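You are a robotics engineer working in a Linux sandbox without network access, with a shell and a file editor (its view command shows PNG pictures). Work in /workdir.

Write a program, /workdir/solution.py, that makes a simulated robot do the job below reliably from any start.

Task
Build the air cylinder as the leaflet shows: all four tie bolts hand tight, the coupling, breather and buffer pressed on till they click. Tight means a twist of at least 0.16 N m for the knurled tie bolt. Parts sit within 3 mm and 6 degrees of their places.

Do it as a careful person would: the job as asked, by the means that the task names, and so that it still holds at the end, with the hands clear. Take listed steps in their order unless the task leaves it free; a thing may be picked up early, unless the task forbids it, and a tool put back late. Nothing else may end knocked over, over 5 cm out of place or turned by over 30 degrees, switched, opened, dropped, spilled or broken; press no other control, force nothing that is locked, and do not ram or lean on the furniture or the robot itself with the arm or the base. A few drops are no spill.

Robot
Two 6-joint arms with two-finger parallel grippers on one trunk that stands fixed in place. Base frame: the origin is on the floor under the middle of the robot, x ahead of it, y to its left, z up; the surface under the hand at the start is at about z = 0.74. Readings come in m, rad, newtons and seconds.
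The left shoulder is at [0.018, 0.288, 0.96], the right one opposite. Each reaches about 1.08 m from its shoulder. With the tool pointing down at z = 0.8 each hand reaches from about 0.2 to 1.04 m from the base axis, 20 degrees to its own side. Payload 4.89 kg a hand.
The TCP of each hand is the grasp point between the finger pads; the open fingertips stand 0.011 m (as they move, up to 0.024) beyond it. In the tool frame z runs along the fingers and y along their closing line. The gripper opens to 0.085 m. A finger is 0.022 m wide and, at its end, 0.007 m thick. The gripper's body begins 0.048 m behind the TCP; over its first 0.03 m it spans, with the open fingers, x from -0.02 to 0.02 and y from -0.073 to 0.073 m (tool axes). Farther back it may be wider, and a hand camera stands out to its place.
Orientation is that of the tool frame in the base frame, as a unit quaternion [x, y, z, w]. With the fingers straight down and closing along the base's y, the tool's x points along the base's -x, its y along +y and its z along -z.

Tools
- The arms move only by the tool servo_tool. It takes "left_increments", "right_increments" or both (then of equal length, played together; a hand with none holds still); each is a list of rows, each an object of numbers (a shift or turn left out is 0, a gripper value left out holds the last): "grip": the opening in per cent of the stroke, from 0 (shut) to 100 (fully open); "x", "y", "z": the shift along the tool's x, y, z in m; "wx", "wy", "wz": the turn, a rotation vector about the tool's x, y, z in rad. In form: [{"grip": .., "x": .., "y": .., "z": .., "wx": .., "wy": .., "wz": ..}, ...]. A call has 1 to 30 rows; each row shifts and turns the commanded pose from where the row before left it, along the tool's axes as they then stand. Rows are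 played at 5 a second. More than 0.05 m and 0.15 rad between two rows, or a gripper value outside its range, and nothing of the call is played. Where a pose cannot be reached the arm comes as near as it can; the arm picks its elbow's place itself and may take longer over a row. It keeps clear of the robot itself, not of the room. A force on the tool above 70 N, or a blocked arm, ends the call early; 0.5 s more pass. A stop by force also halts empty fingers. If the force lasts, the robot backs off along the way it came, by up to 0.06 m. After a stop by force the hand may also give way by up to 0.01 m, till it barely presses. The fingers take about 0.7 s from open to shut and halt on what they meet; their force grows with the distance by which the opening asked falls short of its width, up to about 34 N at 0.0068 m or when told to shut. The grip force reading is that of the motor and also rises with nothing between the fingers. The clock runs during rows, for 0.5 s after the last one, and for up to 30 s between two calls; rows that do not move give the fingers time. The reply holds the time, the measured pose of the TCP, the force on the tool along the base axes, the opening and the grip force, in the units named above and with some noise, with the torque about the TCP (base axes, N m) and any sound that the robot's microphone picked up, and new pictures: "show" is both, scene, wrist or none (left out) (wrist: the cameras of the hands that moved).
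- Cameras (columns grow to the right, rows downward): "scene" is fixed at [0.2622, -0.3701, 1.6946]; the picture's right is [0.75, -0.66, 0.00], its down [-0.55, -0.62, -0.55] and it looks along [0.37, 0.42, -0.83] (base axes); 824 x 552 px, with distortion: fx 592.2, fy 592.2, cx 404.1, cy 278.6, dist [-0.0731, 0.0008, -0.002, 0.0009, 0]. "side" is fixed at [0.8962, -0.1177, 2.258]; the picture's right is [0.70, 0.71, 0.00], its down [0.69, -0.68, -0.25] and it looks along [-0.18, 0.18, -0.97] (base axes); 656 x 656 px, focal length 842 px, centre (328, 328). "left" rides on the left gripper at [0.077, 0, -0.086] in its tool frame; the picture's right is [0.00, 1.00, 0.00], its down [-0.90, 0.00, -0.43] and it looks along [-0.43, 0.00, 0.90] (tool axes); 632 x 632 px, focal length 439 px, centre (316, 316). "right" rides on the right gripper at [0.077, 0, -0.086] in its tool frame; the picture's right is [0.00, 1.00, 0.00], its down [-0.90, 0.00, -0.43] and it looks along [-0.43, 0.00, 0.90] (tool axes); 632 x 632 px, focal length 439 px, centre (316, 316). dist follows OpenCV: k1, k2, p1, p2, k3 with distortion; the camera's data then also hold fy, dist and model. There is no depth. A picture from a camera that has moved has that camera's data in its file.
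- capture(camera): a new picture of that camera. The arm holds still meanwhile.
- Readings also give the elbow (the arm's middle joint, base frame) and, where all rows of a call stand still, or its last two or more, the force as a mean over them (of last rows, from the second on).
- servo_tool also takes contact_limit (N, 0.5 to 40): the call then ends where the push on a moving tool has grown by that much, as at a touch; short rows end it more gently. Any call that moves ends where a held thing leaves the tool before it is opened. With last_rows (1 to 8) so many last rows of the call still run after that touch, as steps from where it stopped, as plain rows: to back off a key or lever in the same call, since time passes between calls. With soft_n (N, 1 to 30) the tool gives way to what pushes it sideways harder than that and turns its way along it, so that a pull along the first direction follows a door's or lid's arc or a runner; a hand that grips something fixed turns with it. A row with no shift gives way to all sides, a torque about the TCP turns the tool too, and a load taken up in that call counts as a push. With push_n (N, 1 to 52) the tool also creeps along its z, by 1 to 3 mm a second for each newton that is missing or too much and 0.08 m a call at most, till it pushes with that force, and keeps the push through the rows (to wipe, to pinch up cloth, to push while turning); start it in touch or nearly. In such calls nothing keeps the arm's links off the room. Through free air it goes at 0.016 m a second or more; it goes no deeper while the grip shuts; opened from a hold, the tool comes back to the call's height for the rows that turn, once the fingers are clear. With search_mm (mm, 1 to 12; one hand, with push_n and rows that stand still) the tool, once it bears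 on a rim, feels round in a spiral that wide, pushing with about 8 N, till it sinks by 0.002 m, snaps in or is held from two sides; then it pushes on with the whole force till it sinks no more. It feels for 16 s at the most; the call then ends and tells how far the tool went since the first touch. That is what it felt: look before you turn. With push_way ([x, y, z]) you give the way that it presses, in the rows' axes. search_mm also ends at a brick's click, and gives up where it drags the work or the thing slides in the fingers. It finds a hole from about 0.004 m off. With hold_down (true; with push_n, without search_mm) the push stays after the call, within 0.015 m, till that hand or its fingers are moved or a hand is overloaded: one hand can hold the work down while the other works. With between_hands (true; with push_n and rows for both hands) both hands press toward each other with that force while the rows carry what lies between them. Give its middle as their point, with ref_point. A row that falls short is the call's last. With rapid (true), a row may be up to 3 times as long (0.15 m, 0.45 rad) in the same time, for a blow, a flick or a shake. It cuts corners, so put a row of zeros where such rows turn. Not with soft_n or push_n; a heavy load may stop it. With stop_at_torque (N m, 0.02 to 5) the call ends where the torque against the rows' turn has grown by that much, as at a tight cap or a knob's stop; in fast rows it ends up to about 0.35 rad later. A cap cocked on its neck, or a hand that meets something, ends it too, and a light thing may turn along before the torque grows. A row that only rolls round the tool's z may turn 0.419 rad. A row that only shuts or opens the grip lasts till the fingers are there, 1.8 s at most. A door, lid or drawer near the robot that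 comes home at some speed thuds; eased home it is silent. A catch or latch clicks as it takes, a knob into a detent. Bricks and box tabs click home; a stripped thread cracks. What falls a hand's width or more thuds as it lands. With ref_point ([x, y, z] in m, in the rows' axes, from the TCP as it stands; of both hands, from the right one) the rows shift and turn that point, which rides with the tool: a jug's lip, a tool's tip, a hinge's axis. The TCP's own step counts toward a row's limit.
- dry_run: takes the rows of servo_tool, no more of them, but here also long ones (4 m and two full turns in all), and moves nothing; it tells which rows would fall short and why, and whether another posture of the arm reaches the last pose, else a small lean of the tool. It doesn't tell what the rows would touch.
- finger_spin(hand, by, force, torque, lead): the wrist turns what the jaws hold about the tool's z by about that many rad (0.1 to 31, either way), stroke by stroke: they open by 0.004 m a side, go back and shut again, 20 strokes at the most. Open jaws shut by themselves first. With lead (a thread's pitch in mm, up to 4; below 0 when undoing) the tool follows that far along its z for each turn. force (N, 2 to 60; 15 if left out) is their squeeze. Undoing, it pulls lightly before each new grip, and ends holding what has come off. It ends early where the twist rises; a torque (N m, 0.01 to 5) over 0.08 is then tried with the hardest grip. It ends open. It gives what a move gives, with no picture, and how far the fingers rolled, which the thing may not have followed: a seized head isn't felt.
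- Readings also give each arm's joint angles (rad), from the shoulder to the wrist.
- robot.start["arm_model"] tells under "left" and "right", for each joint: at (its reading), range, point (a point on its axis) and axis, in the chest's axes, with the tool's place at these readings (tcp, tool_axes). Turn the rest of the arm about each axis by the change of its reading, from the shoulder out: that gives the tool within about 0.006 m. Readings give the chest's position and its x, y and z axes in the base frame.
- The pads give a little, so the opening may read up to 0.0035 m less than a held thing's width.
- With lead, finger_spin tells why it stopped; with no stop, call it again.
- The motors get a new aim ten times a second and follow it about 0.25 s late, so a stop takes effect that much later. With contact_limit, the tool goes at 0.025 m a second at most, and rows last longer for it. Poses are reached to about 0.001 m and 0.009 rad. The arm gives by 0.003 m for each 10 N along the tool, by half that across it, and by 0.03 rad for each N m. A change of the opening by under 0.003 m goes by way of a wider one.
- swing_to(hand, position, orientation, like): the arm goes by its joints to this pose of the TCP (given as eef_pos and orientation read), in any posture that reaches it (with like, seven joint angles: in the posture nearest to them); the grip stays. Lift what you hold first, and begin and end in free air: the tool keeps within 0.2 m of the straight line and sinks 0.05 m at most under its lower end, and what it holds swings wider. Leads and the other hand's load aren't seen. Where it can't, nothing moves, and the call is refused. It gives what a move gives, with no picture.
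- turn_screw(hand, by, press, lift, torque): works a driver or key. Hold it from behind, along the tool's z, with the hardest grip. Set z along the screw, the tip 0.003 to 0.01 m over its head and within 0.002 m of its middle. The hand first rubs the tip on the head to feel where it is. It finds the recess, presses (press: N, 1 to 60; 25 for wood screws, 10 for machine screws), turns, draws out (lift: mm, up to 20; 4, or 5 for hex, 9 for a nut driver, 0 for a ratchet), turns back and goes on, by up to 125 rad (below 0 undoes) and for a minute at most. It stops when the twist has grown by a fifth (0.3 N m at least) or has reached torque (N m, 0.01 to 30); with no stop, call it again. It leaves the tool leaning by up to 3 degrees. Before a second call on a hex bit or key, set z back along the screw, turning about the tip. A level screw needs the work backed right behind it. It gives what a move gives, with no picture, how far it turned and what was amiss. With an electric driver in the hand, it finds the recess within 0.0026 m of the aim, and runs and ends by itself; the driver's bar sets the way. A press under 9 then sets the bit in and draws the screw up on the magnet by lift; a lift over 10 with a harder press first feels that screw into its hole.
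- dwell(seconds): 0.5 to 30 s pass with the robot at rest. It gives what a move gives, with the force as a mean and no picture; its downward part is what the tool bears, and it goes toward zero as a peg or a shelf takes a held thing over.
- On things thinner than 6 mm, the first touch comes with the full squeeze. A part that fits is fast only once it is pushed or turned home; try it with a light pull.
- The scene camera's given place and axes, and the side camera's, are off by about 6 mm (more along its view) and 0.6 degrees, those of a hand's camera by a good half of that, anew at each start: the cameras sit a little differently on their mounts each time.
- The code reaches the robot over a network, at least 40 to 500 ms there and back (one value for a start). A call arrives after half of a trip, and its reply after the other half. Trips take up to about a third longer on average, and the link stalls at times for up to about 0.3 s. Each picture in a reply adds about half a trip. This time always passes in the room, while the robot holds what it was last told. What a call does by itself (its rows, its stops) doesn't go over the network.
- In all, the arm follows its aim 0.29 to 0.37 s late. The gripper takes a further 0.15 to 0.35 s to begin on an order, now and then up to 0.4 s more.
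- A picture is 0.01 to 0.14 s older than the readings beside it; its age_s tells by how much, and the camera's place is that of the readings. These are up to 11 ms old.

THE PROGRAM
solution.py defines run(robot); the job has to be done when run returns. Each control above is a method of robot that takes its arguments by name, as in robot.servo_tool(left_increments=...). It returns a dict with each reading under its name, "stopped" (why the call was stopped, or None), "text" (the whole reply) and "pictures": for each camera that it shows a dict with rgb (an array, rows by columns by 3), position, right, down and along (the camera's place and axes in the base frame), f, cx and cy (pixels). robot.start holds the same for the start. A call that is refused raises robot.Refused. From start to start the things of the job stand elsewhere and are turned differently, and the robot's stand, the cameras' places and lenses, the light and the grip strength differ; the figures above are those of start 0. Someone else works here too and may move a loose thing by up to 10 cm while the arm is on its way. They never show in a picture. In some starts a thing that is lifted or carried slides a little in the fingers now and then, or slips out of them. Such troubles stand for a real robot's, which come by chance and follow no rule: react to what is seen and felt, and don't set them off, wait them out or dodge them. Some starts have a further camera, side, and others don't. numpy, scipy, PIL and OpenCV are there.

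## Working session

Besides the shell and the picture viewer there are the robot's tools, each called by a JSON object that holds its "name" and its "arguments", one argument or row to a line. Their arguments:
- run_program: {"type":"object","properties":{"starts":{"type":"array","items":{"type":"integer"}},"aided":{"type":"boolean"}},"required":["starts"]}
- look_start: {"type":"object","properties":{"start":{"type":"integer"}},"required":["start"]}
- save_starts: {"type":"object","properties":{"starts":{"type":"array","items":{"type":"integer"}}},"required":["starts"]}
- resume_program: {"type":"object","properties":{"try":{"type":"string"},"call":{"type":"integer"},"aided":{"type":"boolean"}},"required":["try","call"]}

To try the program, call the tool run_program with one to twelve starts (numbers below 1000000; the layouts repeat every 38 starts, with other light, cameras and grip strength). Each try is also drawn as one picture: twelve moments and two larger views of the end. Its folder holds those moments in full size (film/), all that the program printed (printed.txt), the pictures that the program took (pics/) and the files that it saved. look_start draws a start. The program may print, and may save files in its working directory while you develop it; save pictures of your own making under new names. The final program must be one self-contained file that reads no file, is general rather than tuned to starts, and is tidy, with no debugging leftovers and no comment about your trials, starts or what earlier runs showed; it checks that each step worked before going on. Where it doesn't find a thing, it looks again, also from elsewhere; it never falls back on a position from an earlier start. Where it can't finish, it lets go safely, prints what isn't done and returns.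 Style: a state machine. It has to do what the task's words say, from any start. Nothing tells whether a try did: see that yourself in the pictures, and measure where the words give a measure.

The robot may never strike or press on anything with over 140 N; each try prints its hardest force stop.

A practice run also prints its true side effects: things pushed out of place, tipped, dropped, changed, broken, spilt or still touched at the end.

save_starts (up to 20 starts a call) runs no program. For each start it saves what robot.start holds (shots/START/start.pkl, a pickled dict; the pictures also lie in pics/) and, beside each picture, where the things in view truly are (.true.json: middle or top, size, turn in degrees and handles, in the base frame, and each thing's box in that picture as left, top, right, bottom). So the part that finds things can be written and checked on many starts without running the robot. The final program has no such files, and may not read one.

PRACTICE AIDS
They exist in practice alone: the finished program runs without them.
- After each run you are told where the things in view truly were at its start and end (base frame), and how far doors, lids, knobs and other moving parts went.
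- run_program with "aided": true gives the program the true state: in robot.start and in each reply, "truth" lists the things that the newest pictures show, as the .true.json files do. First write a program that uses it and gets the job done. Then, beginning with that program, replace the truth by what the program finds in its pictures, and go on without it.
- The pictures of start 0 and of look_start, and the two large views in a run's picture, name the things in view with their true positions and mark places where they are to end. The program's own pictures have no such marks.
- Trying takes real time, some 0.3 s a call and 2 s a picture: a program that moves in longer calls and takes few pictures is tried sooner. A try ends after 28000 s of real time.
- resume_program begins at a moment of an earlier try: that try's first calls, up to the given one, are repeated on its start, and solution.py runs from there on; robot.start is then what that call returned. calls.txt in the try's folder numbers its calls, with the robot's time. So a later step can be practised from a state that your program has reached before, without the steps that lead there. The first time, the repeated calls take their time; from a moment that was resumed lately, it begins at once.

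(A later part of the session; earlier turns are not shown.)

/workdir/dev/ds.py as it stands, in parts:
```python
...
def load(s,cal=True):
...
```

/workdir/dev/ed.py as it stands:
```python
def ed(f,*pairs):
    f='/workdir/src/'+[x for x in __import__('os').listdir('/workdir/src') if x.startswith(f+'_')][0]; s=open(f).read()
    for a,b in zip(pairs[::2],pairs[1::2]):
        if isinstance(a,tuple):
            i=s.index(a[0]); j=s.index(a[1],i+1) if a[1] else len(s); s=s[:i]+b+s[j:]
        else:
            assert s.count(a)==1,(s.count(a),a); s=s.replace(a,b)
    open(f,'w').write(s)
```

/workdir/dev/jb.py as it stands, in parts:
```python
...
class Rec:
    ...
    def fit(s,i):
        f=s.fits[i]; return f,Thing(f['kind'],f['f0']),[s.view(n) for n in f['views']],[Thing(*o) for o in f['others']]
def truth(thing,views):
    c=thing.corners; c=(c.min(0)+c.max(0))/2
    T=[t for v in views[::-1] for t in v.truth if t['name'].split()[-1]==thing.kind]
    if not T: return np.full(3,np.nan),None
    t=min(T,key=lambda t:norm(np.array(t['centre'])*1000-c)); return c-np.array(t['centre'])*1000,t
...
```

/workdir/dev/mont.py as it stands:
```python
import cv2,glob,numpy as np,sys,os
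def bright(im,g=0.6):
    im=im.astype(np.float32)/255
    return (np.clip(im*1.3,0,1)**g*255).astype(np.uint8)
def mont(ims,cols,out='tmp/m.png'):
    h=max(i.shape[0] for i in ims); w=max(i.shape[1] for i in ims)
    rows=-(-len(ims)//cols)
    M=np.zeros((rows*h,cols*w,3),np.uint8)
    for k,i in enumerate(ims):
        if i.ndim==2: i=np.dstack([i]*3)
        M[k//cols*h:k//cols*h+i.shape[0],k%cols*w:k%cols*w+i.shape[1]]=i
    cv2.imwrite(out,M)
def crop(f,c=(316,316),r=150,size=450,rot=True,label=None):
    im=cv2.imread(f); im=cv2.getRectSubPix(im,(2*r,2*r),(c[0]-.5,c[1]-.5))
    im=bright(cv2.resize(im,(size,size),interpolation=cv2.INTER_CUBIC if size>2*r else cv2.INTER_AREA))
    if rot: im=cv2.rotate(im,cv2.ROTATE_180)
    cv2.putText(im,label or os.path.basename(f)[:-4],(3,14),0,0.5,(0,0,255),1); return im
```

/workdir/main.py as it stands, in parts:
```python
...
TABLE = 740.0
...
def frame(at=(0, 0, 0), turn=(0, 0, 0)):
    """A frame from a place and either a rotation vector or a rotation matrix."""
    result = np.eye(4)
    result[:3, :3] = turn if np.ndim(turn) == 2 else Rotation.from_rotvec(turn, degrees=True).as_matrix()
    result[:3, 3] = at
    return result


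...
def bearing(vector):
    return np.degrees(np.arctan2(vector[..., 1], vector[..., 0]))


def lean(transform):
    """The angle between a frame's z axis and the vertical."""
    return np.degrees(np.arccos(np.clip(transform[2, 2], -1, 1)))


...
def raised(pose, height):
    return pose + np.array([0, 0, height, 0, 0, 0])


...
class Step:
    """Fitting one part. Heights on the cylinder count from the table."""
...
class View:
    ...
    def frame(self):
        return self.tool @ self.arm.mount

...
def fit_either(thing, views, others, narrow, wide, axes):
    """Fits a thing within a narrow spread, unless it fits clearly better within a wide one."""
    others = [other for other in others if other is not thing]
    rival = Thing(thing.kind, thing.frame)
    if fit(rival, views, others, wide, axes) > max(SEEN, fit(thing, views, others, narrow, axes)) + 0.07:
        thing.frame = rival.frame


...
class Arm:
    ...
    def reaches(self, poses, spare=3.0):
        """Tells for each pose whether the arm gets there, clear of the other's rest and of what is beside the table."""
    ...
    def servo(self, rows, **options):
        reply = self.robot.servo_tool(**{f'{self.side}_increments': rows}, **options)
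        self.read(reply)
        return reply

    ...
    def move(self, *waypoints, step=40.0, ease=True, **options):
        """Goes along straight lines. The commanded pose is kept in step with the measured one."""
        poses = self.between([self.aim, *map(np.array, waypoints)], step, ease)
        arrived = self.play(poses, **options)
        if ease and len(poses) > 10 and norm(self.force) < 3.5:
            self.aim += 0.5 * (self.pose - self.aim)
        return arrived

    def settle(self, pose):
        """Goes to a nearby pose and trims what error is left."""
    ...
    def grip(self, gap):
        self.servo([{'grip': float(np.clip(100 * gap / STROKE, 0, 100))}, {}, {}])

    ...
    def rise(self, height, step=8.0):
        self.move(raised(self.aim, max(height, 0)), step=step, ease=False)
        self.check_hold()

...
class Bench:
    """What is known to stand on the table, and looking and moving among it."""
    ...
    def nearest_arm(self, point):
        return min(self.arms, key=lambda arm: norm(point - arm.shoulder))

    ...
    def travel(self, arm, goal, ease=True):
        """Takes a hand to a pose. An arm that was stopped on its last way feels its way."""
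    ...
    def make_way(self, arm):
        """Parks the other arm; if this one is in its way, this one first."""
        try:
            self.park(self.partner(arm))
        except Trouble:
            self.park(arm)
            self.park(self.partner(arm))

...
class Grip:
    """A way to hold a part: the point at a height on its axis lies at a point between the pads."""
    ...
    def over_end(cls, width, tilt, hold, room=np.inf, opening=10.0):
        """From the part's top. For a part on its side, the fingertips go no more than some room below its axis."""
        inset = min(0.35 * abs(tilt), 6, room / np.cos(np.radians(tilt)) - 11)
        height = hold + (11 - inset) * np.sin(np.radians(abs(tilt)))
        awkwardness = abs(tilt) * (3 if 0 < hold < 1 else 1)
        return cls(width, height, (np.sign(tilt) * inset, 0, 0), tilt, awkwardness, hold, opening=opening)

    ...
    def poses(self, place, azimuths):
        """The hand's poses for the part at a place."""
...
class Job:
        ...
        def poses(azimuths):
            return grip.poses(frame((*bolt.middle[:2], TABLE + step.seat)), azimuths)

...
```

```bash
cd /workdir && for s in 0 1 2 3 7 9 10 13 16 19 24 27; do echo == $s; W=140 ./lg 023_start$s | awk '/^INSERT spring/{p=1} /^INSPECT head/{p=0} p' | grep 'fit.*spring' | head -4; done; cat dev/t_end.py dev/jb.py
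```

```text
== 0
 fit68 spring 0.37 at [807.1 49.9 908.3] d [1.1 0.1 -2.5] lean 3.3 ERR [1.6 -0.8 -3 ] tilt 0
 fit69 spring 0.33 at [805.8 50.2 910.9] d [-0.2 0.4 0.1] lean 0.2 ERR [1.7 -0.9 -0.4] tilt 0
 fit71 spring 0.51 at [804.9 49.4 790.2] d [-0.3 -0.4 -0.8] lean 0.2 ERR [-0.1 0.3 -1 ] tilt 0
== 1
 fit93 spring 0.41 at [859.5 -1.1 906.7] d [4.8 -1.5 -3.9] lean 6.4 ERR [0.7 -0.3 -3.7] tilt 0
 fit94 spring 0.37 at [856.4 -0.3 910.8] d [1.7 -0.7 0.2] lean 1.3 ERR [-0.2 -0.1 0.5] tilt 0
 fit96 spring 0.58 at [854.6 0.6 790.2] d [-0.8 0.5 -0.8] lean 0.4 ERR [0.4 -0.2 -1.1] tilt 0
== 2
 fit67 spring 0.45 at [854 -99.6 911.8] d [-0.3 -0.3 0.3] lean 1.8 ERR [0.3 -0.2 0.6] tilt 0
 fit68 spring 0.44 at [853.8 -99.5 911.8] d [-0.5 -0.2 0.3] lean 0.5 ERR [0.7 -0.3 0.6] tilt 0
 fit70 spring 0.64 at [854.8 -99.6 790 ] d [0.1 0.3 -1 ] lean 0.0 ERR [-0.2 -0.5 -1.2] tilt 0
== 3
 fit73 spring 0.36 at [857.2 98.8 908.5] d [4 -1.7 -2.2] lean 7.3 ERR [-0 -0 -2.] tilt 0
 fit74 spring 0.35 at [855 99.3 911.9] d [1.8 -1.1 1.2] lean 1.7 ERR [0.3 -0.3 1.6] tilt 0
 fit76 spring 0.52 at [855.9 98.5 790.2] d [0.9 -0.8 -0.8] lean 0.4 ERR [0.1 -0.6 -1 ] tilt 0
== 7
 fit62 spring 0.39 at [806.7 -1.1 907.9] d [-0.1 -0.4 -2 ] lean 0.7 ERR [0 -0.2 -2.4] tilt 1
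 fit63 spring 0.37 at [806.3 -1.1 910.5] d [-0.5 -0.4 0.6] lean 0.9 ERR [-0.3 -0.2 0.2] tilt 1
 fit65 spring 0.60 at [804.9 0.7 789.9] d [0 0.9 -1.1] lean 0.4 ERR [-0.1 -0.1 -1.4] tilt 0
== 9
 fit87 spring 0.41 at [905.2 -50.4 914.2] d [2.4 -1 0.5] lean 0.5 ERR [0 -0.2 -0 ] tilt 0
 fit88 spring 0.41 at [905.4 -50.5 914.2] d [2.6 -1.1 0.5] lean 1.9 ERR [-0.4 -0.1 -0.1] tilt 0
 fit90 spring 0.60 at [904.8 -50.4 789.7] d [-0.3 -0.2 -1.3] lean 0.3 ERR [-0.3 0.5 -1.5] tilt 0
== 10
 fit81 spring 0.45 at [857.7 99.1 912.3] d [2.1 -0.9 0.3] lean 0.8 ERR [0.3 0.2 0.1] tilt 0
 fit82 spring 0.43 at [857.6 99 912.3] d [2 -0.9 0.3] lean 1.5 ERR [-0.1 0.3 0.1] tilt 0
 fit84 spring 0.57 at [855.4 99.9 790.4] d [0.2 0.1 -0.6] lean 0.1 ERR [-0.6 -0.1 -0.8] tilt 0
== 13
 fit62 spring 0.36 at [808.3 199.4 910.6] d [2 -0.7 -0.4] lean 2.6 ERR [0.2 -0.2 -0.7] tilt 0
 fit63 spring 0.36 at [806.8 199.5 910.6] d [0.4 -0.5 -0.4] lean 0.7 ERR [-0.4 -0.1 -0.6] tilt 0
 fit65 spring 0.60 at [804.9 200.1 789.1] d [0.1 0.7 -1.9] lean 0.1 ERR [-0.1 -0.9 -2.1] tilt 0
== 16
 fit78 spring 0.39 at [807.5 48.5 911.3] d [1.3 -0.9 1.3] lean 4.8 ERR [-0.6 -0.6 0.9] tilt 0
 fit79 spring 0.36 at [807 48.6 910.8] d [0.8 -0.9 0.8] lean 1.1 ERR [0.6 -1.1 0.6] tilt 0
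 fit81 spring 0.64 at [804.9 51.7 790.4] d [-0.3 2 -0.6] lean 0.7 ERR [-0.2 -1 -0.9] tilt 0
== 19
 fit66 spring 0.40 at [854 -98.3 911.5] d [-1 0.9 0.3] lean 0.6 ERR [0.3 0.5 0.2] tilt 0
 fit67 spring 0.40 at [854 -98.3 911.5] d [-0.9 0.9 0.3] lean 0.9 ERR [0.4 0.5 0.2] tilt 0
 fit70 spring 0.40 at [857 -100.3 898 ] d [0.9 -0.4 -1.6] lean 1.2 ERR [0.4 -0.1 -1.2] tilt 1
 fit71 spring 0.38 at [856.1 -100 900.1] d [0 -0.1 0.6] lean 0.1 ERR [0.1 0 0.9] tilt 1
== 24
 fit66 spring 0.40 at [806.8 200.7 911.1] d [2.1 -0.6 0.4] lean 1.4 ERR [0.1 -0.2 0.8] tilt 0
 fit67 spring 0.40 at [804 201 911.3] d [-0.7 -0.2 0.6] lean 0.5 ERR [-1.8 0.1 1 ] tilt 0
 fit69 spring 0.51 at [806.2 200.7 789.9] d [1.2 0.9 -1.1] lean 0.6 ERR [-1.6 -0.1 -1.3] tilt 0
== 27
 fit132 spring 0.43 at [857.4 49.1 911.1] d [2.2 -0.8 -0.2] lean 0.4 ERR [1.3 0.2 -0.2] tilt 1
 fit133 spring 0.41 at [857.5 49.1 911.1] d [2.3 -0.8 -0.1] lean 2.3 ERR [0.5 0.5 -0.1] tilt 1
 fit135 spring 0.34 at [854.1 50.3 789.5] d [-0.8 0.5 -1.5] lean 0.4 ERR [0.9 0.3 -1.7] tilt 0
from jb import *
# t_end.py run:kind ... : last close views of the fallen part
ims=[]
for a in sys.argv[1:]:
    run,kind,*w=a.split(':'); r=Rec(run); ns=[n for n,d in r.R['views'].items() if d['state']=='inspect' and (not w or n<=int(w[0]))][-3:]; V=[r.view(n) for n in ns]
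    T=[t for v in V for t in v.truth if t['name'].split()[-1]==kind]
    if T: T=max(T,key=lambda t:t['tilt']); c=np.array(T['centre'])*1000; print(run,ns,c,T['tilt'],T['yaw'],T['foot_top_z'])
    else: c=apply(V[0].frame,(0,0,330)); print(run,ns,'none',c)
    ims+=[draw(v,Thing('buffer',frame(c)),size=210,r=(85 if kind in('bolt','piston','barrel') else 30)*v.scale(c),dots=False,label=f'{run[9:]} {v.n}') for v in V]
show(ims,6)
import sys,pickle,json,glob,os; sys.path.insert(0,'/workdir')
import main; from main import *
np.set_printoptions(suppress=True,precision=1,linewidth=200)
class U(pickle.Unpickler):
    def persistent_load(s,i): return getattr(main,i,None) or (SHAPES[i[1:]] if i[0]=='S' else STEPS[int(i[1:])])
def job(run,n):
    J=U(open(f'/workdir/runs/{run}/job_{n}.pkl','rb')).load()[0]; vars(J.bench).setdefault('failed_grips',[]); return J
import types
from mont import mont
cv2.setNumThreads(1)
class Rec:
    def __init__(s,run):
        s.run=run; s.R=pickle.load(open(f'/workdir/runs/{run}/rec.pkl','rb')); s.fits=s.R['fits']; s.cache={}
        fs=sorted((f for f in glob.glob(f'/workdir/runs/{run}/pics/*.png') if f.endswith(('left.png','right.png'))),key=lambda f:int(os.path.basename(f).split('_')[0]))
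        s.files=dict(zip(s.R['views'],fs[-len(s.R['views']):]))
    def view(s,n):
        if n not in s.cache:
            d=s.R['views'][n]; f=s.files[n]; assert d['side'] in f; J=json.load(open(f[:-3]+'json'))
            J['rgb']=cv2.imread(f)[...,::-1]; arm=types.SimpleNamespace(side=d['side'],mount=d['mount'],nominal_mount=d['mount'],frame=d['tool'])
            v=View(J,arm,[types.SimpleNamespace(frame=a,gap=g) for a,g in d['hands']]); v.tool=d['tool']; v.truth=d['truth']; v.n=n; v.state=d['state']; s.cache[n]=v
        return s.cache[n]
    def fit(s,i):
        f=s.fits[i]; return f,Thing(f['kind'],f['f0']),[s.view(n) for n in f['views']],[Thing(*o) for o in f['others']]
def truth(thing,views):
    c=thing.corners; c=(c.min(0)+c.max(0))/2
    T=[t for v in views[::-1] for t in v.truth if t['name'].split()[-1]==thing.kind]
    if not T: return np.full(3,np.nan),None
    t=min(T,key=lambda t:norm(np.array(t['centre'])*1000-c)); return c-np.array(t['centre'])*1000,t
def draw(v,thing,others=(),size=240,r=None,label='',dots=True):
    f=v.project(thing.corners); c=(f.min(0)+f.max(0))/2; r=r or np.ptp(f,axis=0).max()*0.6+5
    k=size/2/r; M=np.array([[k,0,size/2-k*c[0]],[0,k,size/2-k*c[1]]])
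    im=(cv2.warpAffine(v.image[...,::-1],M,(size,size),flags=cv2.INTER_CUBIC).clip(0,1.3)**0.7*210).astype(np.uint8)
    e=dots and v.trace(thing,[o for o in others if o is not thing],3)
    if e:
        w=e.matches(np.zeros(len(e.points)),2)[1]/e.weights
        for p,q in zip(e.pixels,w): cv2.circle(im,tuple(((M@[*p,1])*16).astype(int).tolist()),12,(0,255,0) if q>.3 else (255,0,255),-1,cv2.LINE_AA,4)
    im=cv2.rotate(im,cv2.ROTATE_180); cv2.putText(im,label,(3,12),0,0.4,(0,0,255),1); return im
def show(ims,cols): mont(ims,cols,'/workdir/tmp/m.png')
```

```bash
cd /workdir && cat > dev/t_sp.py <<'E'
import pickle,glob,numpy as np,sys
np.set_printoptions(suppress=True,precision=1,linewidth=200)
for f in sorted(glob.glob(f'/workdir/runs/{sys.argv[1]}_*/rec.pkl')):
    R=pickle.load(open(f,'rb')); out=[];last=None
    for n,v in R['views'].items():
        T={t['name'].split()[-1]:t for t in v['truth']}
        if 'spring' in T and 'barrel' in T:
            d=(np.array(T['spring']['centre'])-T['barrel']['centre'])*1000
            if np.linalg.norm(d[:2])<10 and (last is None or np.abs(d-last).max()>0.45): out.append(f"{n}{v['state'][:3]}{d}t{T['spring']['tilt']}"); last=d
    print(f.split('/')[-2],*out)
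E
python dev/t_sp.py '02[0-3]' | sed 's/  */ /g' | cut -c1-200
```

```text
020_start2
020_start7
021_start0 215ins[ -2. 1. 130.]t0 225ver[ 0. 1. 10.]t0
021_start1 224ins[ 2. 1. 130.]t0 232ver[ 0. 0. 10.]t0 267ver[ 1. 0. 10.]t0 318ins[ 0. 0. 10.]t0 327ver[ 1. 0. 10.]t0 390ins[0. 0. 9.]t0 399ver[ 1. 1. 10.]t0 436ver[ 1. 0. 10.]t0
021_start10 253ins[ 0. 2. 131.]t0 263ver[-3. 1. 10.]t0 481ver[-2. 1. 10.]t0 519ver[-3. 2. 10.]t0 590ins[-2. 2. 10.]t0 605ver[-2. 1. 10.]t0 679ins[-2. 2. 10.]t0
021_start13
021_start16 318ins[ -1. 1. 129.]t1 327ver[-1. 0. 10.]t0 392ver[ 0. 0. 10.]t0 498ins[-1. 0. 10.]t0 506ver[ 0. 0. 10.]t0 653ins[ 0. -1. 10.]t0 668ins[ 0. 0. 10.]t0
021_start19 247ins[ 0. 2. 130.]t0 257ver[-1. 0. 10.]t0 706ins[-2. 0. 9.]t0 716ver[-1. 0. 10.]t0
021_start2 522ins[ -2. -3. 129.]t0 530ver[-1. 1. 10.]t0 865ver[-2. 1. 10.]t0 893ins[-1. 1. 9.]t0 903ver[-2. 1. 10.]t0
021_start24 316ins[ 3. 0. 130.]t0 326ver[ 0. 1. 10.]t0 465ver[ 1. 1. 10.]t0 522ins[ 0. 1. 10.]t0 619ver[ 1. 1. 10.]t0 654ver[ 0. 1. 10.]t0
021_start3 368ins[ 2. -2. 130.]t180 378ver[-1. 0. 10.]t180
021_start7
021_start9 363ins[ 2. 0. 130.]t0 371ver[-1. 1. 10.]t0 553ins[-1. 0. 10.]t0 560ver[-1. 1. 10.]t0
022_start0 211ins[ 2. 3. 129.]t0 219ver[-1. 2. 10.]t0
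022_start10 297ins[ -1. -1. 129.]t0 304ver[-1. 0. 10.]t0 549ins[-2. 1. 9.]t0 559ver[-3. 0. 10.]t0 585ins[-2. 0. 10.]t0 637ver[-3. 0. 10.]t0
022_start13 730ins[ 1. 0. 130.]t180 737ver[ 1. 1. 10.]t180
022_start16 273ins[ -1. -1. 129.]t0 283ver[ 1. 1. 10.]t0 423sur[ 1. 0. 10.]t0
022_start19 250ins[ 0. 0. 129.]t0 258ver[ 2. 0. 10.]t0 727ins[ 1. 0. 10.]t0
022_start2 355ins[ 1. -2. 128.]t179 365ver[-2. 2. 10.]t180 594ins[-2. 3. 10.]t180 722ver[-2. 2. 10.]t180 901ver[-1. 2. 10.]t180 928ver[-2. 2. 10.]t180
022_start24 308ins[ 2. 0. 129.]t0 316ver[ 2. 1. 10.]t0 634ins[2. 1. 9.]t0 644ver[ 1. 0. 10.]t0
022_start3 449ins[ 3. 0. 130.]t0 456ver[ 2. 0. 10.]t0 613ver[ 1. 0. 10.]t0 636ins[ 2. 0. 10.]t0
022_start7 398ins[ 1. 0. 129.]t1 408ver[ 0. 2. 10.]t0 755ins[ 0. 1. 10.]t0 802ver[ 0. 2. 10.]t0 828ins[0. 1. 9.]t0 838ver[ 0. 1. 10.]t0 961ver[-1. 1. 10.]t0 1196ver[ 0. 1. 10.]t0
022_start9 214ins[ 0. -2. 128.]t0 222ver[ 1. 2. 10.]t0
023_start0 219ins[ -1. 2. 130.]t0 229ver[ 0. 0. 10.]t0 265ver[ 0. -1. 10.]t0 417ver[-1. -1. 10.]t0 530ins[ 0. 0. 10.]t0
023_start1 269ins[ 2. 0. 129.]t0 276ver[ 0. 1. 10.]t0 345exa[ 0. 0. 10.]t0
023_start10 261ins[ 1. -1. 131.]t0 270ver[ 0. 0. 10.]t0 474ins[0. 0. 9.]t0 484ver[ 1. 0. 10.]t0
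023_start13 204ins[ 2. 0. 130.]t0 214ver[ 0. 1. 10.]t0 400ins[ 0. 0. 10.]t0 435ins[ 0. 1. 10.]t0 444ver[-1. 1. 10.]t0 612ins[ 0. 1. 10.]t0 667ver[-1. 1. 10.]t0
023_start16 252ins[ 1. 0. 129.]t0 262ver[ 0. 3. 10.]t0 411set[-1. 2. 10.]t0
023_start19 203ins[ -1. 1. 130.]t0 210ins[ 1. 0. 118.]t1 220ver[ 1. -1. 10.]t0 302ins[ 1. -1. 9.]t0 310ver[ 1. -1. 10.]t0 572ins[ 1. -2. 9.]t0 582ver[ 0. -2. 10.]t0
023_start2 216ins[ -2. 1. 130.]t0 224ver[ 0. 1. 10.]t0 611ver[-1. 1. 10.]t0 797ver[ 0. 0. 10.]t0
023_start24 211ins[ 1. 1. 129.]t0 218ver[ 3. 1. 10.]t0 455ver[ 3. 2. 10.]t0 479ins[ 3. 1. 10.]t0 679ver[ 2. 1. 10.]t0
023_start27 392ins[ 1. -1. 130.]t1 399ver[-2. 0. 10.]t0 725ins[-2. 0. 9.]t0 735ver[-2. 1. 10.]t0 770ver[-2. 0. 10.]t0
023_start3 230ins[ -1. 0. 129.]t0 240ver[ 1. -1. 10.]t0 430ins[ 1. -1. 9.]t0 440ver[ 1. -1. 10.]t0 589ins[ 1. -1. 9.]t0 596ver[ 1. -1. 10.]t0
023_start7 212ins[ 2. -2. 129.]t1 222ver[ 0. 0. 10.]t0 264ver[ 0. 1. 10.]t0
023_start9 279ins[ 0. 0. 133.]t0 289ver[ 0. -1. 10.]t0 534ver[-1. 0. 10.]t0 570ver[ 0. 0. 10.]t0 694ins[ 1. -1. 10.]t0 703ver[ 1. 0. 10.]t0 860ins[ 1. -1. 10.]t0 871ver[ 0. 0. 10.]t0
```

```bash
cd /workdir && cat > tmp/exp_spring.py <<'E'


def run(robot):
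    np.set_printoptions(suppress=True,precision=1)
    B=Bench(robot)
    def where(r):
        t=[t for t in r['truth'] if t['name'].split()[-1]=='spring']
        return (np.array(t[0]['centre'])*1000,t[0]['tilt']) if t else (None,None)
    c,_=where(robot.start)
    if c is None: print('no spring'); return
    arm=B.nearest_arm(c); B.make_way(arm)
    az=bearing(c-arm.shoulder); out=[]
    R=np.random.default_rng(int(c[0]+abs(c[1])))
    g=Grip.over_end(30,0,41)
    if not arm.reaches(raised(g.poses(frame((*c[:2],TABLE)),az),100)): print('far'); return
    B.travel(arm,raised(g.poses(frame((*c[:2],TABLE)),az),100))
    home=c.copy()
    for hold,th,rel in [(41,0,4),(41,1.5,4),(49,0,4),(49,1.5,4),(41,0,1.2),(49,0,1.2)]*3:
        g=Grip.over_end(30,0,hold); arm.grip(46)
        p=g.poses(frame((*c[:2],TABLE)),az); arm.move(raised(p,12),step=10); arm.settle(p); arm.grip(34); arm.grip(0); gap=arm.gap
        drop=112.5-51-hold
        q=Grip.over_end(30,0,hold).poses(frame((*home[:2],TABLE+drop)),az); q[4]+=th
        arm.rise(drop); arm.settle(q)
        c0,t0=where(arm.servo([{}],show='wrist'))
        arm.grip(30+rel); arm.rise(10)
        c,t=where(arm.servo([{}],show='wrist'))
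        d=frame(turn=(0,0,-az))[:2,:2]@(c-c0)[:2]
        out.append((hold,th,rel,gap,t0,*d))
        if t>5: break
    import json; json.dump(np.array(out).tolist(),open('out.json','w'))
E
cat main.py tmp/exp_spring.py > solution.py
```

```text
(no output)
```

{"name": "run_program", "arguments": {
  "starts": [0,3,7,10,13,16,24,27],
  "aided": true
}}

```text
start 0: the program ran to its end; ended at 3 s after 1 calls; force stops 0; side effects: none; picture: runs/026_start0/film.png
truly, at the start (base frame, m): cushion ring middle [0.692, -0.249, 0.766], turned -84.0 degrees; cylinder barrel middle [0.652, 0.037, 0.782], turned -165.0 degrees; piston middle [0.641, 0.288, 0.798], turned -4.0 degrees; stop tube middle [0.671, 0.462, 0.751], turned 80.0 degrees; return spring middle [0.675, 0.383, 0.767], turned 155.0 degrees; cylinder head middle [0.817, 0.457, 0.755], turned -24.0 degrees; rod bush middle [0.894, -0.043, 0.748], turned 3.0 degrees; knurled tie bolt middle [0.816, -0.161, 0.81], turned -96.0 degrees; knurled tie bolt middle [0.813, -0.211, 0.81], turned -96.0 degrees; knurled tie bolt middle [0.807, -0.263, 0.81], turned -96.0 degrees; knurled tie bolt middle [0.802, -0.311, 0.81], turned -96.0 degrees; inlet coupling middle [0.671, -0.051, 0.758], turned 125.0 degrees; breather middle [0.65, -0.378, 0.755], turned 5.0 degrees; rod buffer middle [0.766, -0.088, 0.748], turned -147.0 degrees; fittings board middle [0.689, -0.224, 0.754], turned -84.0 degrees; bolt stand middle [0.809, -0.237, 0.765], turned -96.0 degrees
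truly, at the end (base frame, m): cushion ring middle [0.692, -0.249, 0.766], turned -84.0 degrees; cylinder barrel middle [0.652, 0.037, 0.782], turned -165.0 degrees; piston middle [0.641, 0.288, 0.798], turned -4.0 degrees; stop tube middle [0.671, 0.462, 0.751], turned 80.0 degrees; return spring middle [0.675, 0.383, 0.767], turned 155.0 degrees; cylinder head middle [0.817, 0.457, 0.755], turned -24.0 degrees; rod bush middle [0.894, -0.043, 0.748], turned 3.0 degrees; knurled tie bolt middle [0.816, -0.161, 0.81], turned -96.0 degrees; knurled tie bolt middle [0.813, -0.211, 0.81], turned -96.0 degrees; knurled tie bolt middle [0.807, -0.263, 0.81], turned -96.0 degrees; knurled tie bolt middle [0.802, -0.311, 0.81], turned -96.0 degrees; inlet coupling middle [0.671, -0.051, 0.758], turned 125.0 degrees; breather middle [0.65, -0.378, 0.755], turned 5.0 degrees; rod buffer middle [0.766, -0.088, 0.748], turned -147.0 degrees; cylinder base middle [0.8, 0.05, 0.758], turned -90.0 degrees
far

start 3: the program ran to its end; ended at 2 s after 1 calls; force stops 0; side effects: none; picture: runs/026_start3/film.png
truly, at the start (base frame, m): cushion ring middle [0.741, -0.196, 0.766], turned -86.0 degrees; cylinder barrel middle [0.805, 0.41, 0.782], turned -136.0 degrees; piston middle [0.729, 0.245, 0.798], turned 138.0 degrees; stop tube middle [0.958, 0.232, 0.751], turned -96.0 degrees; return spring middle [0.813, 0.565, 0.767], turned 50.0 degrees; cylinder head middle [0.947, 0.454, 0.755], turned -153.0 degrees; rod bush middle [0.908, -0.036, 0.748], turned 45.0 degrees; knurled tie bolt middle [0.894, -0.123, 0.81], turned -101.0 degrees; knurled tie bolt middle [0.886, -0.173, 0.81], turned -101.0 degrees; knurled tie bolt middle [0.875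, -0.224, 0.81], turned -101.0 degrees; knurled tie bolt middle [0.866, -0.271, 0.81], turned -101.0 degrees; inlet coupling middle [0.969, -0.218, 0.758], turned 131.0 degrees; breather middle [0.659, -0.167, 0.755], turned -121.0 degrees; rod buffer middle [0.819, 0.226, 0.748], turned -76.0 degrees; fittings board middle [0.739, -0.171, 0.754], turned -86.0 degrees; cylinder base middle [0.85, 0.1, 0.758], turned -90.0 degrees
truly, at the end (base frame, m): cushion ring middle [0.741, -0.196, 0.766], turned -86.0 degrees; cylinder barrel middle [0.805, 0.41, 0.782], turned -136.0 degrees; piston middle [0.729, 0.245, 0.798], turned 138.0 degrees; stop tube middle [0.958, 0.232, 0.751], turned -96.0 degrees; return spring middle [0.813, 0.565, 0.767], turned 50.0 degrees; cylinder head middle [0.947, 0.454, 0.755], turned -153.0 degrees; rod bush middle [0.908, -0.036, 0.748], turned 45.0 degrees; knurled tie bolt middle [0.894, -0.123, 0.81], turned -101.0 degrees; knurled tie bolt middle [0.886, -0.173, 0.81], turned -101.0 degrees; knurled tie bolt middle [0.875, -0.224, 0.81], turned -101.0 degrees; knurled tie bolt middle [0.866, -0.271, 0.81], turned -101.0 degrees; inlet coupling middle [0.969, -0.218, 0.758], turned 131.0 degrees; breather middle [0.659, -0.167, 0.755], turned -121.0 degrees; rod buffer middle [0.819, 0.226, 0.748], turned -76.0 degrees; cylinder base middle [0.85, 0.1, 0.758], turned -90.0 degrees
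far

start 7: the program ran to its end; ended at 60 s after 35 calls; force stops 0; side effects: none; picture: runs/026_start7/film.png
truly, at the start (base frame, m): cushion ring middle [0.716, -0.356, 0.766], turned -93.0 degrees; cylinder barrel middle [0.95, -0.015, 0.782], turned 14.0 degrees; piston middle [0.634, 0.2, 0.798], turned 150.0 degrees; stop tube middle [0.79, 0.161, 0.751], turned 70.0 degrees; return spring middle [0.785, 0.235, 0.767], turned 94.0 degrees; cylinder head middle [0.769, 0.389, 0.755], turned 22.0 degrees; rod bush middle [0.611, -0.052, 0.748], turned 54.0 degrees; knurled tie bolt middle [0.81, -0.213, 0.81], turned -92.0 degrees; knurled tie bolt middle [0.81, -0.263, 0.81], turned -92.0 degrees; knurled tie bolt middle [0.807, -0.315, 0.81], turned -92.0 degrees; knurled tie bolt middle [0.805, -0.363, 0.81], turned -92.0 degrees; inlet coupling middle [0.692, -0.173, 0.758], turned -84.0 degrees; breather middle [0.97, -0.376, 0.755], turned -112.0 degrees; rod buffer middle [0.959, -0.271, 0.748], turned 74.0 degrees; fittings board middle [0.718, -0.331, 0.754], turned -93.0 degrees; bolt stand middle [0.808, -0.289, 0.765], turned -92.0 degrees
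truly, at the end (base frame, m): cushion ring middle [0.716, -0.356, 0.766], turned -93.0 degrees; cylinder barrel middle [0.95, -0.015, 0.782], turned 14.0 degrees; piston middle [0.634, 0.2, 0.798], turned 150.0 degrees; stop tube middle [0.79, 0.161, 0.751], turned 70.0 degrees; return spring middle [0.817, 0.229, 0.755], turned 79.0 degrees; cylinder head middle [0.769, 0.389, 0.755], turned 22.0 degrees; rod bush middle [0.611, -0.052, 0.748], turned 54.0 degrees; knurled tie bolt middle [0.81, -0.213, 0.81], turned -92.0 degrees; knurled tie bolt middle [0.81, -0.263, 0.81], turned -92.0 degrees; knurled tie bolt middle [0.807, -0.315, 0.81], turned -92.0 degrees; knurled tie bolt middle [0.805, -0.363, 0.81], turned -92.0 degrees; inlet coupling middle [0.692, -0.173, 0.758], turned -84.0 degrees; breather middle [0.97, -0.376, 0.755], turned -112.0 degrees; rod buffer middle [0.959, -0.271, 0.748], turned 74.0 degrees; cylinder base middle [0.8, 0.0, 0.758], turned -90.0 degrees

start 10: the program ran to its end; ended at 53 s after 31 calls; force stops 0; side effects: none; picture: runs/026_start10/film.png
truly, at the start (base frame, m): cushion ring middle [0.741, -0.235, 0.766], turned -87.0 degrees; cylinder barrel middle [0.85, 0.568, 0.782], turned -18.0 degrees; piston middle [0.939, 0.234, 0.798], turned -56.0 degrees; stop tube middle [0.674, 0.226, 0.751], turned -85.0 degrees; return spring middle [0.803, 0.328, 0.767], turned 132.0 degrees; cylinder head middle [0.896, 0.335, 0.755], turned -121.0 degrees; rod bush middle [0.931, -0.056, 0.748], turned 125.0 degrees; knurled tie bolt middle [0.878, -0.157, 0.81], turned -100.0 degrees; knurled tie bolt middle [0.87, -0.207, 0.81], turned -100.0 degrees; knurled tie bolt middle [0.861, -0.258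, 0.81], turned -100.0 degrees; knurled tie bolt middle [0.852, -0.305, 0.81], turned -100.0 degrees; inlet coupling middle [0.766, -0.04, 0.758], turned 44.0 degrees; breather middle [1.002, 0.02, 0.755], turned 9.0 degrees; rod buffer middle [0.703, 0.123, 0.748], turned 125.0 degrees; fittings board middle [0.74, -0.21, 0.754], turned -87.0 degrees; cylinder base middle [0.85, 0.1, 0.758], turned -90.0 degrees
truly, at the end (base frame, m): cushion ring middle [0.741, -0.235, 0.766], turned -87.0 degrees; cylinder barrel middle [0.85, 0.568, 0.782], turned -18.0 degrees; piston middle [0.939, 0.234, 0.798], turned -56.0 degrees; stop tube middle [0.674, 0.226, 0.751], turned -85.0 degrees; return spring middle [0.706, 0.695, 0.755], turned 109.0 degrees; cylinder head middle [0.896, 0.335, 0.755], turned -121.0 degrees; rod bush middle [0.931, -0.056, 0.748], turned 125.0 degrees; knurled tie bolt middle [0.878, -0.157, 0.81], turned -100.0 degrees; knurled tie bolt middle [0.87, -0.207, 0.81], turned -100.0 degrees; knurled tie bolt middle [0.861, -0.258, 0.81], turned -100.0 degrees; knurled tie bolt middle [0.852, -0.305, 0.81], turned -100.0 degrees; inlet coupling middle [0.766, -0.04, 0.758], turned 44.0 degrees; breather middle [1.002, 0.02, 0.755], turned 9.0 degrees; rod buffer middle [0.703, 0.123, 0.748], turned 125.0 degrees; cylinder base middle [0.85, 0.1, 0.758], turned -90.0 degrees; leaflet middle [1.157, 0.19, 0.873], turned -86.0 degrees

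start 13: the program ran to its end; ended at 3 s after 1 calls; force stops 0; side effects: none; picture: runs/026_start13/film.png
truly, at the start (base frame, m): cushion ring middle [0.693, -0.122, 0.766], turned -89.0 degrees; cylinder barrel middle [0.625, 0.377, 0.782], turned 21.0 degrees; piston middle [0.87, 0.383, 0.798], turned -60.0 degrees; stop tube middle [0.652, 0.19, 0.751], turned 65.0 degrees; return spring middle [0.715, 0.504, 0.767], turned -54.0 degrees; cylinder head middle [0.953, 0.493, 0.755], turned -42.0 degrees; rod bush middle [0.825, -0.219, 0.748], turned 177.0 degrees; knurled tie bolt middle [0.826, -0.002, 0.81], turned -92.0 degrees; knurled tie bolt middle [0.826, -0.052, 0.81], turned -92.0 degrees; knurled tie bolt middle [0.823, -0.104, 0.81], turned -92.0 degrees; knurled tie bolt middle [0.822, -0.152, 0.81], turned -92.0 degrees; inlet coupling middle [0.913, 0.174, 0.758], turned -5.0 degrees; breather middle [0.912, 0.031, 0.755], turned 39.0 degrees; rod buffer middle [0.654, 0.265, 0.748], turned 39.0 degrees; fittings board middle [0.693, -0.097, 0.754], turned -89.0 degrees; bolt stand middle [0.824, -0.078, 0.765], turned -92.0 degrees
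truly, at the end (base frame, m): cushion ring middle [0.693, -0.122, 0.766], turned -89.0 degrees; cylinder barrel middle [0.625, 0.377, 0.782], turned 21.0 degrees; piston middle [0.87, 0.383, 0.798], turned -60.0 degrees; stop tube middle [0.652, 0.19, 0.751], turned 65.0 degrees; return spring middle [0.715, 0.504, 0.767], turned -54.0 degrees; cylinder head middle [0.953, 0.493, 0.755], turned -42.0 degrees; rod bush middle [0.825, -0.219, 0.748], turned 177.0 degrees; knurled tie bolt middle [0.826, -0.002, 0.81], turned -92.0 degrees; knurled tie bolt middle [0.826, -0.052, 0.81], turned -92.0 degrees; knurled tie bolt middle [0.823, -0.104, 0.81], turned -92.0 degrees; knurled tie bolt middle [0.822, -0.152, 0.81], turned -92.0 degrees; inlet coupling middle [0.913, 0.174, 0.758], turned -5.0 degrees; breather middle [0.912, 0.031, 0.755], turned 39.0 degrees; rod buffer middle [0.654, 0.265, 0.748], turned 39.0 degrees; cylinder base middle [0.8, 0.2, 0.758], turned -90.0 degrees
far

start 16: the program ran to its end; ended at 2 s after 1 calls; force stops 0; side effects: none; picture: runs/026_start16/film.png
truly, at the start (base frame, m): cushion ring middle [0.666, -0.272, 0.766], turned -86.0 degrees; cylinder barrel middle [0.691, 0.239, 0.782], turned 137.0 degrees; piston middle [0.826, 0.39, 0.798], turned -134.0 degrees; stop tube middle [0.755, 0.208, 0.751], turned -4.0 degrees; return spring middle [0.627, 0.485, 0.767], turned 143.0 degrees; cylinder head middle [0.664, 0.053, 0.755], turned -26.0 degrees; rod bush middle [0.907, -0.348, 0.748], turned -97.0 degrees; knurled tie bolt middle [0.822, -0.15, 0.81], turned -95.0 degrees; knurled tie bolt middle [0.82, -0.2, 0.81], turned -95.0 degrees; knurled tie bolt middle [0.815, -0.252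, 0.81], turned -95.0 degrees; knurled tie bolt middle [0.812, -0.3, 0.81], turned -95.0 degrees; inlet coupling middle [0.952, -0.24, 0.758], turned 92.0 degrees; breather middle [0.689, -0.034, 0.755], turned 19.0 degrees; rod buffer middle [0.786, -0.363, 0.748], turned 98.0 degrees; fittings board middle [0.664, -0.247, 0.754], turned -86.0 degrees; cylinder base middle [0.8, 0.05, 0.758], turned -90.0 degrees
truly, at the end (base frame, m): cushion ring middle [0.666, -0.272, 0.766], turned -86.0 degrees; cylinder barrel middle [0.691, 0.239, 0.782], turned 137.0 degrees; piston middle [0.826, 0.39, 0.798], turned -134.0 degrees; stop tube middle [0.755, 0.208, 0.751], turned -4.0 degrees; return spring middle [0.627, 0.485, 0.767], turned 143.0 degrees; cylinder head middle [0.664, 0.053, 0.755], turned -26.0 degrees; rod bush middle [0.907, -0.348, 0.748], turned -97.0 degrees; knurled tie bolt middle [0.822, -0.15, 0.81], turned -95.0 degrees; knurled tie bolt middle [0.82, -0.2, 0.81], turned -95.0 degrees; knurled tie bolt middle [0.815, -0.252, 0.81], turned -95.0 degrees; knurled tie bolt middle [0.812, -0.3, 0.81], turned -95.0 degrees; inlet coupling middle [0.952, -0.24, 0.758], turned 92.0 degrees; breather middle [0.689, -0.034, 0.755], turned 19.0 degrees; rod buffer middle [0.786, -0.363, 0.748], turned 98.0 degrees; cylinder base middle [0.8, 0.05, 0.758], turned -90.0 degrees; fittings board middle [0.664, -0.247, 0.754], turned -86.0 degrees
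far

start 24: the program ran to its end; ended at 3 s after 1 calls; force stops 0; side effects: none; picture: runs/026_start24/film.png
truly, at the start (base frame, m): cushion ring middle [0.738, -0.052, 0.766], turned -103.0 degrees; cylinder barrel middle [0.795, 0.505, 0.782], turned -166.0 degrees; piston middle [0.698, 0.445, 0.798], turned 178.0 degrees; stop tube middle [0.947, 0.214, 0.751], turned -66.0 degrees; return spring middle [0.833, 0.361, 0.767], turned 89.0 degrees; cylinder head middle [0.658, 0.326, 0.755], turned 179.0 degrees; rod bush middle [0.809, -0.223, 0.748], turned -177.0 degrees; knurled tie bolt middle [0.864, 0.013, 0.81], turned -93.0 degrees; knurled tie bolt middle [0.863, -0.037, 0.81], turned -93.0 degrees; knurled tie bolt middle [0.86, -0.089, 0.81], turned -93.0 degrees; knurled tie bolt middle [0.857, -0.137, 0.81], turned -93.0 degrees; inlet coupling middle [0.844, 0.082, 0.758], turned 11.0 degrees; breather middle [0.851, -0.216, 0.755], turned 130.0 degrees; rod buffer middle [0.661, 0.13, 0.748], turned 170.0 degrees; cylinder base middle [0.8, 0.2, 0.758], turned -90.0 degrees; fittings board middle [0.744, -0.028, 0.754], turned -103.0 degrees
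truly, at the end (base frame, m): cushion ring middle [0.738, -0.052, 0.766], turned -103.0 degrees; cylinder barrel middle [0.795, 0.505, 0.782], turned -166.0 degrees; piston middle [0.698, 0.445, 0.798], turned 178.0 degrees; stop tube middle [0.947, 0.214, 0.751], turned -66.0 degrees; return spring middle [0.833, 0.361, 0.767], turned 89.0 degrees; cylinder head middle [0.658, 0.326, 0.755], turned 179.0 degrees; rod bush middle [0.809, -0.223, 0.748], turned -177.0 degrees; knurled tie bolt middle [0.864, 0.013, 0.81], turned -93.0 degrees; knurled tie bolt middle [0.863, -0.037, 0.81], turned -93.0 degrees; knurled tie bolt middle [0.86, -0.089, 0.81], turned -93.0 degrees; knurled tie bolt middle [0.857, -0.137, 0.81], turned -93.0 degrees; inlet coupling middle [0.844, 0.082, 0.758], turned 11.0 degrees; breather middle [0.851, -0.216, 0.755], turned 130.0 degrees; rod buffer middle [0.661, 0.13, 0.748], turned 170.0 degrees; cylinder base middle [0.8, 0.2, 0.758], turned -90.0 degrees; fittings board middle [0.744, -0.028, 0.754], turned -103.0 degrees
far

start 27: the program ran to its end; ended at 179 s after 101 calls; force stops 0; side effects: none; picture: runs/026_start27/film.png
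truly, at the start (base frame, m): cushion ring middle [0.765, -0.255, 0.766], turned -90.0 degrees; cylinder barrel middle [0.712, 0.452, 0.782], turned -75.0 degrees; piston middle [0.918, 0.2, 0.798], turned 82.0 degrees; stop tube middle [0.783, 0.21, 0.751], turned 172.0 degrees; return spring middle [0.702, 0.221, 0.767], turned -141.0 degrees; cylinder head middle [0.879, 0.361, 0.755], turned 105.0 degrees; rod bush middle [0.672, 0.0, 0.748], turned -148.0 degrees; knurled tie bolt middle [0.862, -0.122, 0.81], turned -85.0 degrees; knurled tie bolt middle [0.868, -0.172, 0.81], turned -85.0 degrees; knurled tie bolt middle [0.872, -0.224, 0.81], turned -85.0 degrees; knurled tie bolt middle [0.877, -0.271, 0.81], turned -85.0 degrees; inlet coupling middle [0.961, 0.073, 0.758], turned -73.0 degrees; breather middle [0.726, -0.04, 0.755], turned -121.0 degrees; rod buffer middle [0.697, -0.32, 0.748], turned 76.0 degrees; fittings board middle [0.765, -0.23, 0.754], turned -90.0 degrees; bolt stand middle [0.869, -0.198, 0.765], turned -85.0 degrees
truly, at the end (base frame, m): cushion ring middle [0.765, -0.255, 0.766], turned -90.0 degrees; cylinder barrel middle [0.712, 0.452, 0.782], turned -75.0 degrees; piston middle [0.918, 0.2, 0.798], turned 82.0 degrees; stop tube middle [0.783, 0.21, 0.751], turned 172.0 degrees; return spring middle [0.722, 0.235, 0.755], turned 131.0 degrees; cylinder head middle [0.879, 0.361, 0.755], turned 105.0 degrees; rod bush middle [0.672, 0.0, 0.748], turned -148.0 degrees; knurled tie bolt middle [0.862, -0.122, 0.81], turned -85.0 degrees; knurled tie bolt middle [0.868, -0.172, 0.81], turned -85.0 degrees; knurled tie bolt middle [0.872, -0.224, 0.81], turned -85.0 degrees; knurled tie bolt middle [0.877, -0.271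, 0.81], turned -85.0 degrees; inlet coupling middle [0.961, 0.073, 0.758], turned -73.0 degrees; breather middle [0.726, -0.04, 0.755], turned -121.0 degrees; rod buffer middle [0.697, -0.32, 0.748], turned 76.0 degrees; cylinder base middle [0.85, 0.05, 0.758], turned -90.0 degrees
```

```bash
cd /workdir && for s in 7 10 27; do python -c "
import json,numpy as np;np.set_printoptions(suppress=True,precision=1);print(np.array(json.load(open('runs/026_start$s/out.json'))))"; done
```

```text
[[41.   0.   4.  29.1  0.  -0.5  1.9]
 [41.   1.5  4.  29.   2.  31.5  1.8]]
[[  41.     0.     4.    29.1    0.     0.     0. ]
 [  41.     1.5    4.    29.2    2.  -137.3  343.7]]
[[41.   0.   4.  29.5  0.   0.   0. ]
 [41.   1.5  4.  29.5  1.   0.   0. ]
 [49.   0.   4.  29.1  1.   0.   0. ]
 [49.   1.5  4.  28.7  2.  -0.3  1. ]
 [41.   0.   1.2 28.6  0.   0.   0. ]
 [49.   0.   1.2 28.9  0.   0.   0. ]
 [41.   0.   4.  28.8  0.  15.9 19.6]]
```

```bash
cd /workdir/dev && cat > t_sp2.py <<'E'
from jb import *
for s in (0,1,2,3,7,9,10,13,16,19,24,27):
    r=Rec(f'023_start{s}'); out=[]
    for i,f in enumerate(r.fits):
        if f['kind']=='spring' and f['state']=='insert' and f['spread'][0]==0.5:
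            for sp in (f['spread'],(2,0.3,0.5,0.1,0.1,0)):
                _,t,V,O=r.fit(i); sc=fit(t,V,O,sp,*f['axes']); e,T=truth(t,V); out.append(f"{sc:.2f} {e} L{lean(t.frame):.1f}/{T['tilt']}")
            break
    print(s,*out)
E
python t_sp2.py
```

```text
0 0.33 [ 1.7 -0.9 -0.4] L0.2/0 0.36 [ 0.3 -0.7 -0.3] L0.0/0
1 0.37 [-0.2 -0.1  0.5] L1.3/0 0.35 [ 0.8 -0.4  0.5] L0.4/0
2 0.44 [ 0.7 -0.3  0.6] L0.5/0 0.43 [ 0.6 -0.4  0.6] L0.3/0
3 0.35 [ 0.3 -0.3  1.6] L1.7/0 0.36 [ 0.7 -0.5  1.7] L0.1/0
7 0.37 [-0.3 -0.2  0.2] L0.9/1 0.37 [-0.3 -0.2  0.1] L0.4/1
9 0.41 [-0.4 -0.1 -0.1] L1.9/0 0.42 [ 0.1 -0.3  0. ] L0.2/0
10 0.43 [-0.1  0.3  0.1] L1.5/0 0.46 [0.5 0.1 0. ] L0.2/0
13 0.36 [-0.4 -0.1 -0.6] L0.7/0 0.35 [-0.3 -0.2 -0.7] L0.4/0
16 0.36 [ 0.6 -1.1  0.6] L1.1/0 0.35 [ 0.9 -1.3  0.5] L0.1/0
19 0.40 [0.4 0.5 0.2] L0.9/0 0.40 [0.3 0.6 0.1] L0.2/0
24 0.40 [-1.8  0.1  1. ] L0.5/0 0.36 [ 0.4 -0.4  0.7] L0.2/0
27 0.41 [ 0.5  0.5 -0.1] L2.3/1 0.43 [ 1.3  0.2 -0.1] L0.3/1
```

```bash
cd /workdir/dev && cat > e_tmp.py <<'E'
from ed import ed
ed('f','''        fit_either(part, views, self.bench.things, (0.5, 0.3, 0.5, 0.5, 1, spin), (3, 0.3, 5, 0.5, 6, 3 * spin), pads)
''','''        narrow = (2, 0.3, 0.5, 0.1, 0.1, 0) if part.kind == 'spring' else (0.5, 0.3, 0.5, 0.5, 1, spin)
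        fit_either(part, views, self.bench.things, narrow, (3, 0.3, 5, 0.5, 6, 3 * spin), pads)
''')
ed('b',"Step('spring', 30, 41,","Step('spring', 30, 45,")
E
python e_tmp.py; cd ..; ./mk
```

```text
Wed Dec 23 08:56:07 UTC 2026
```

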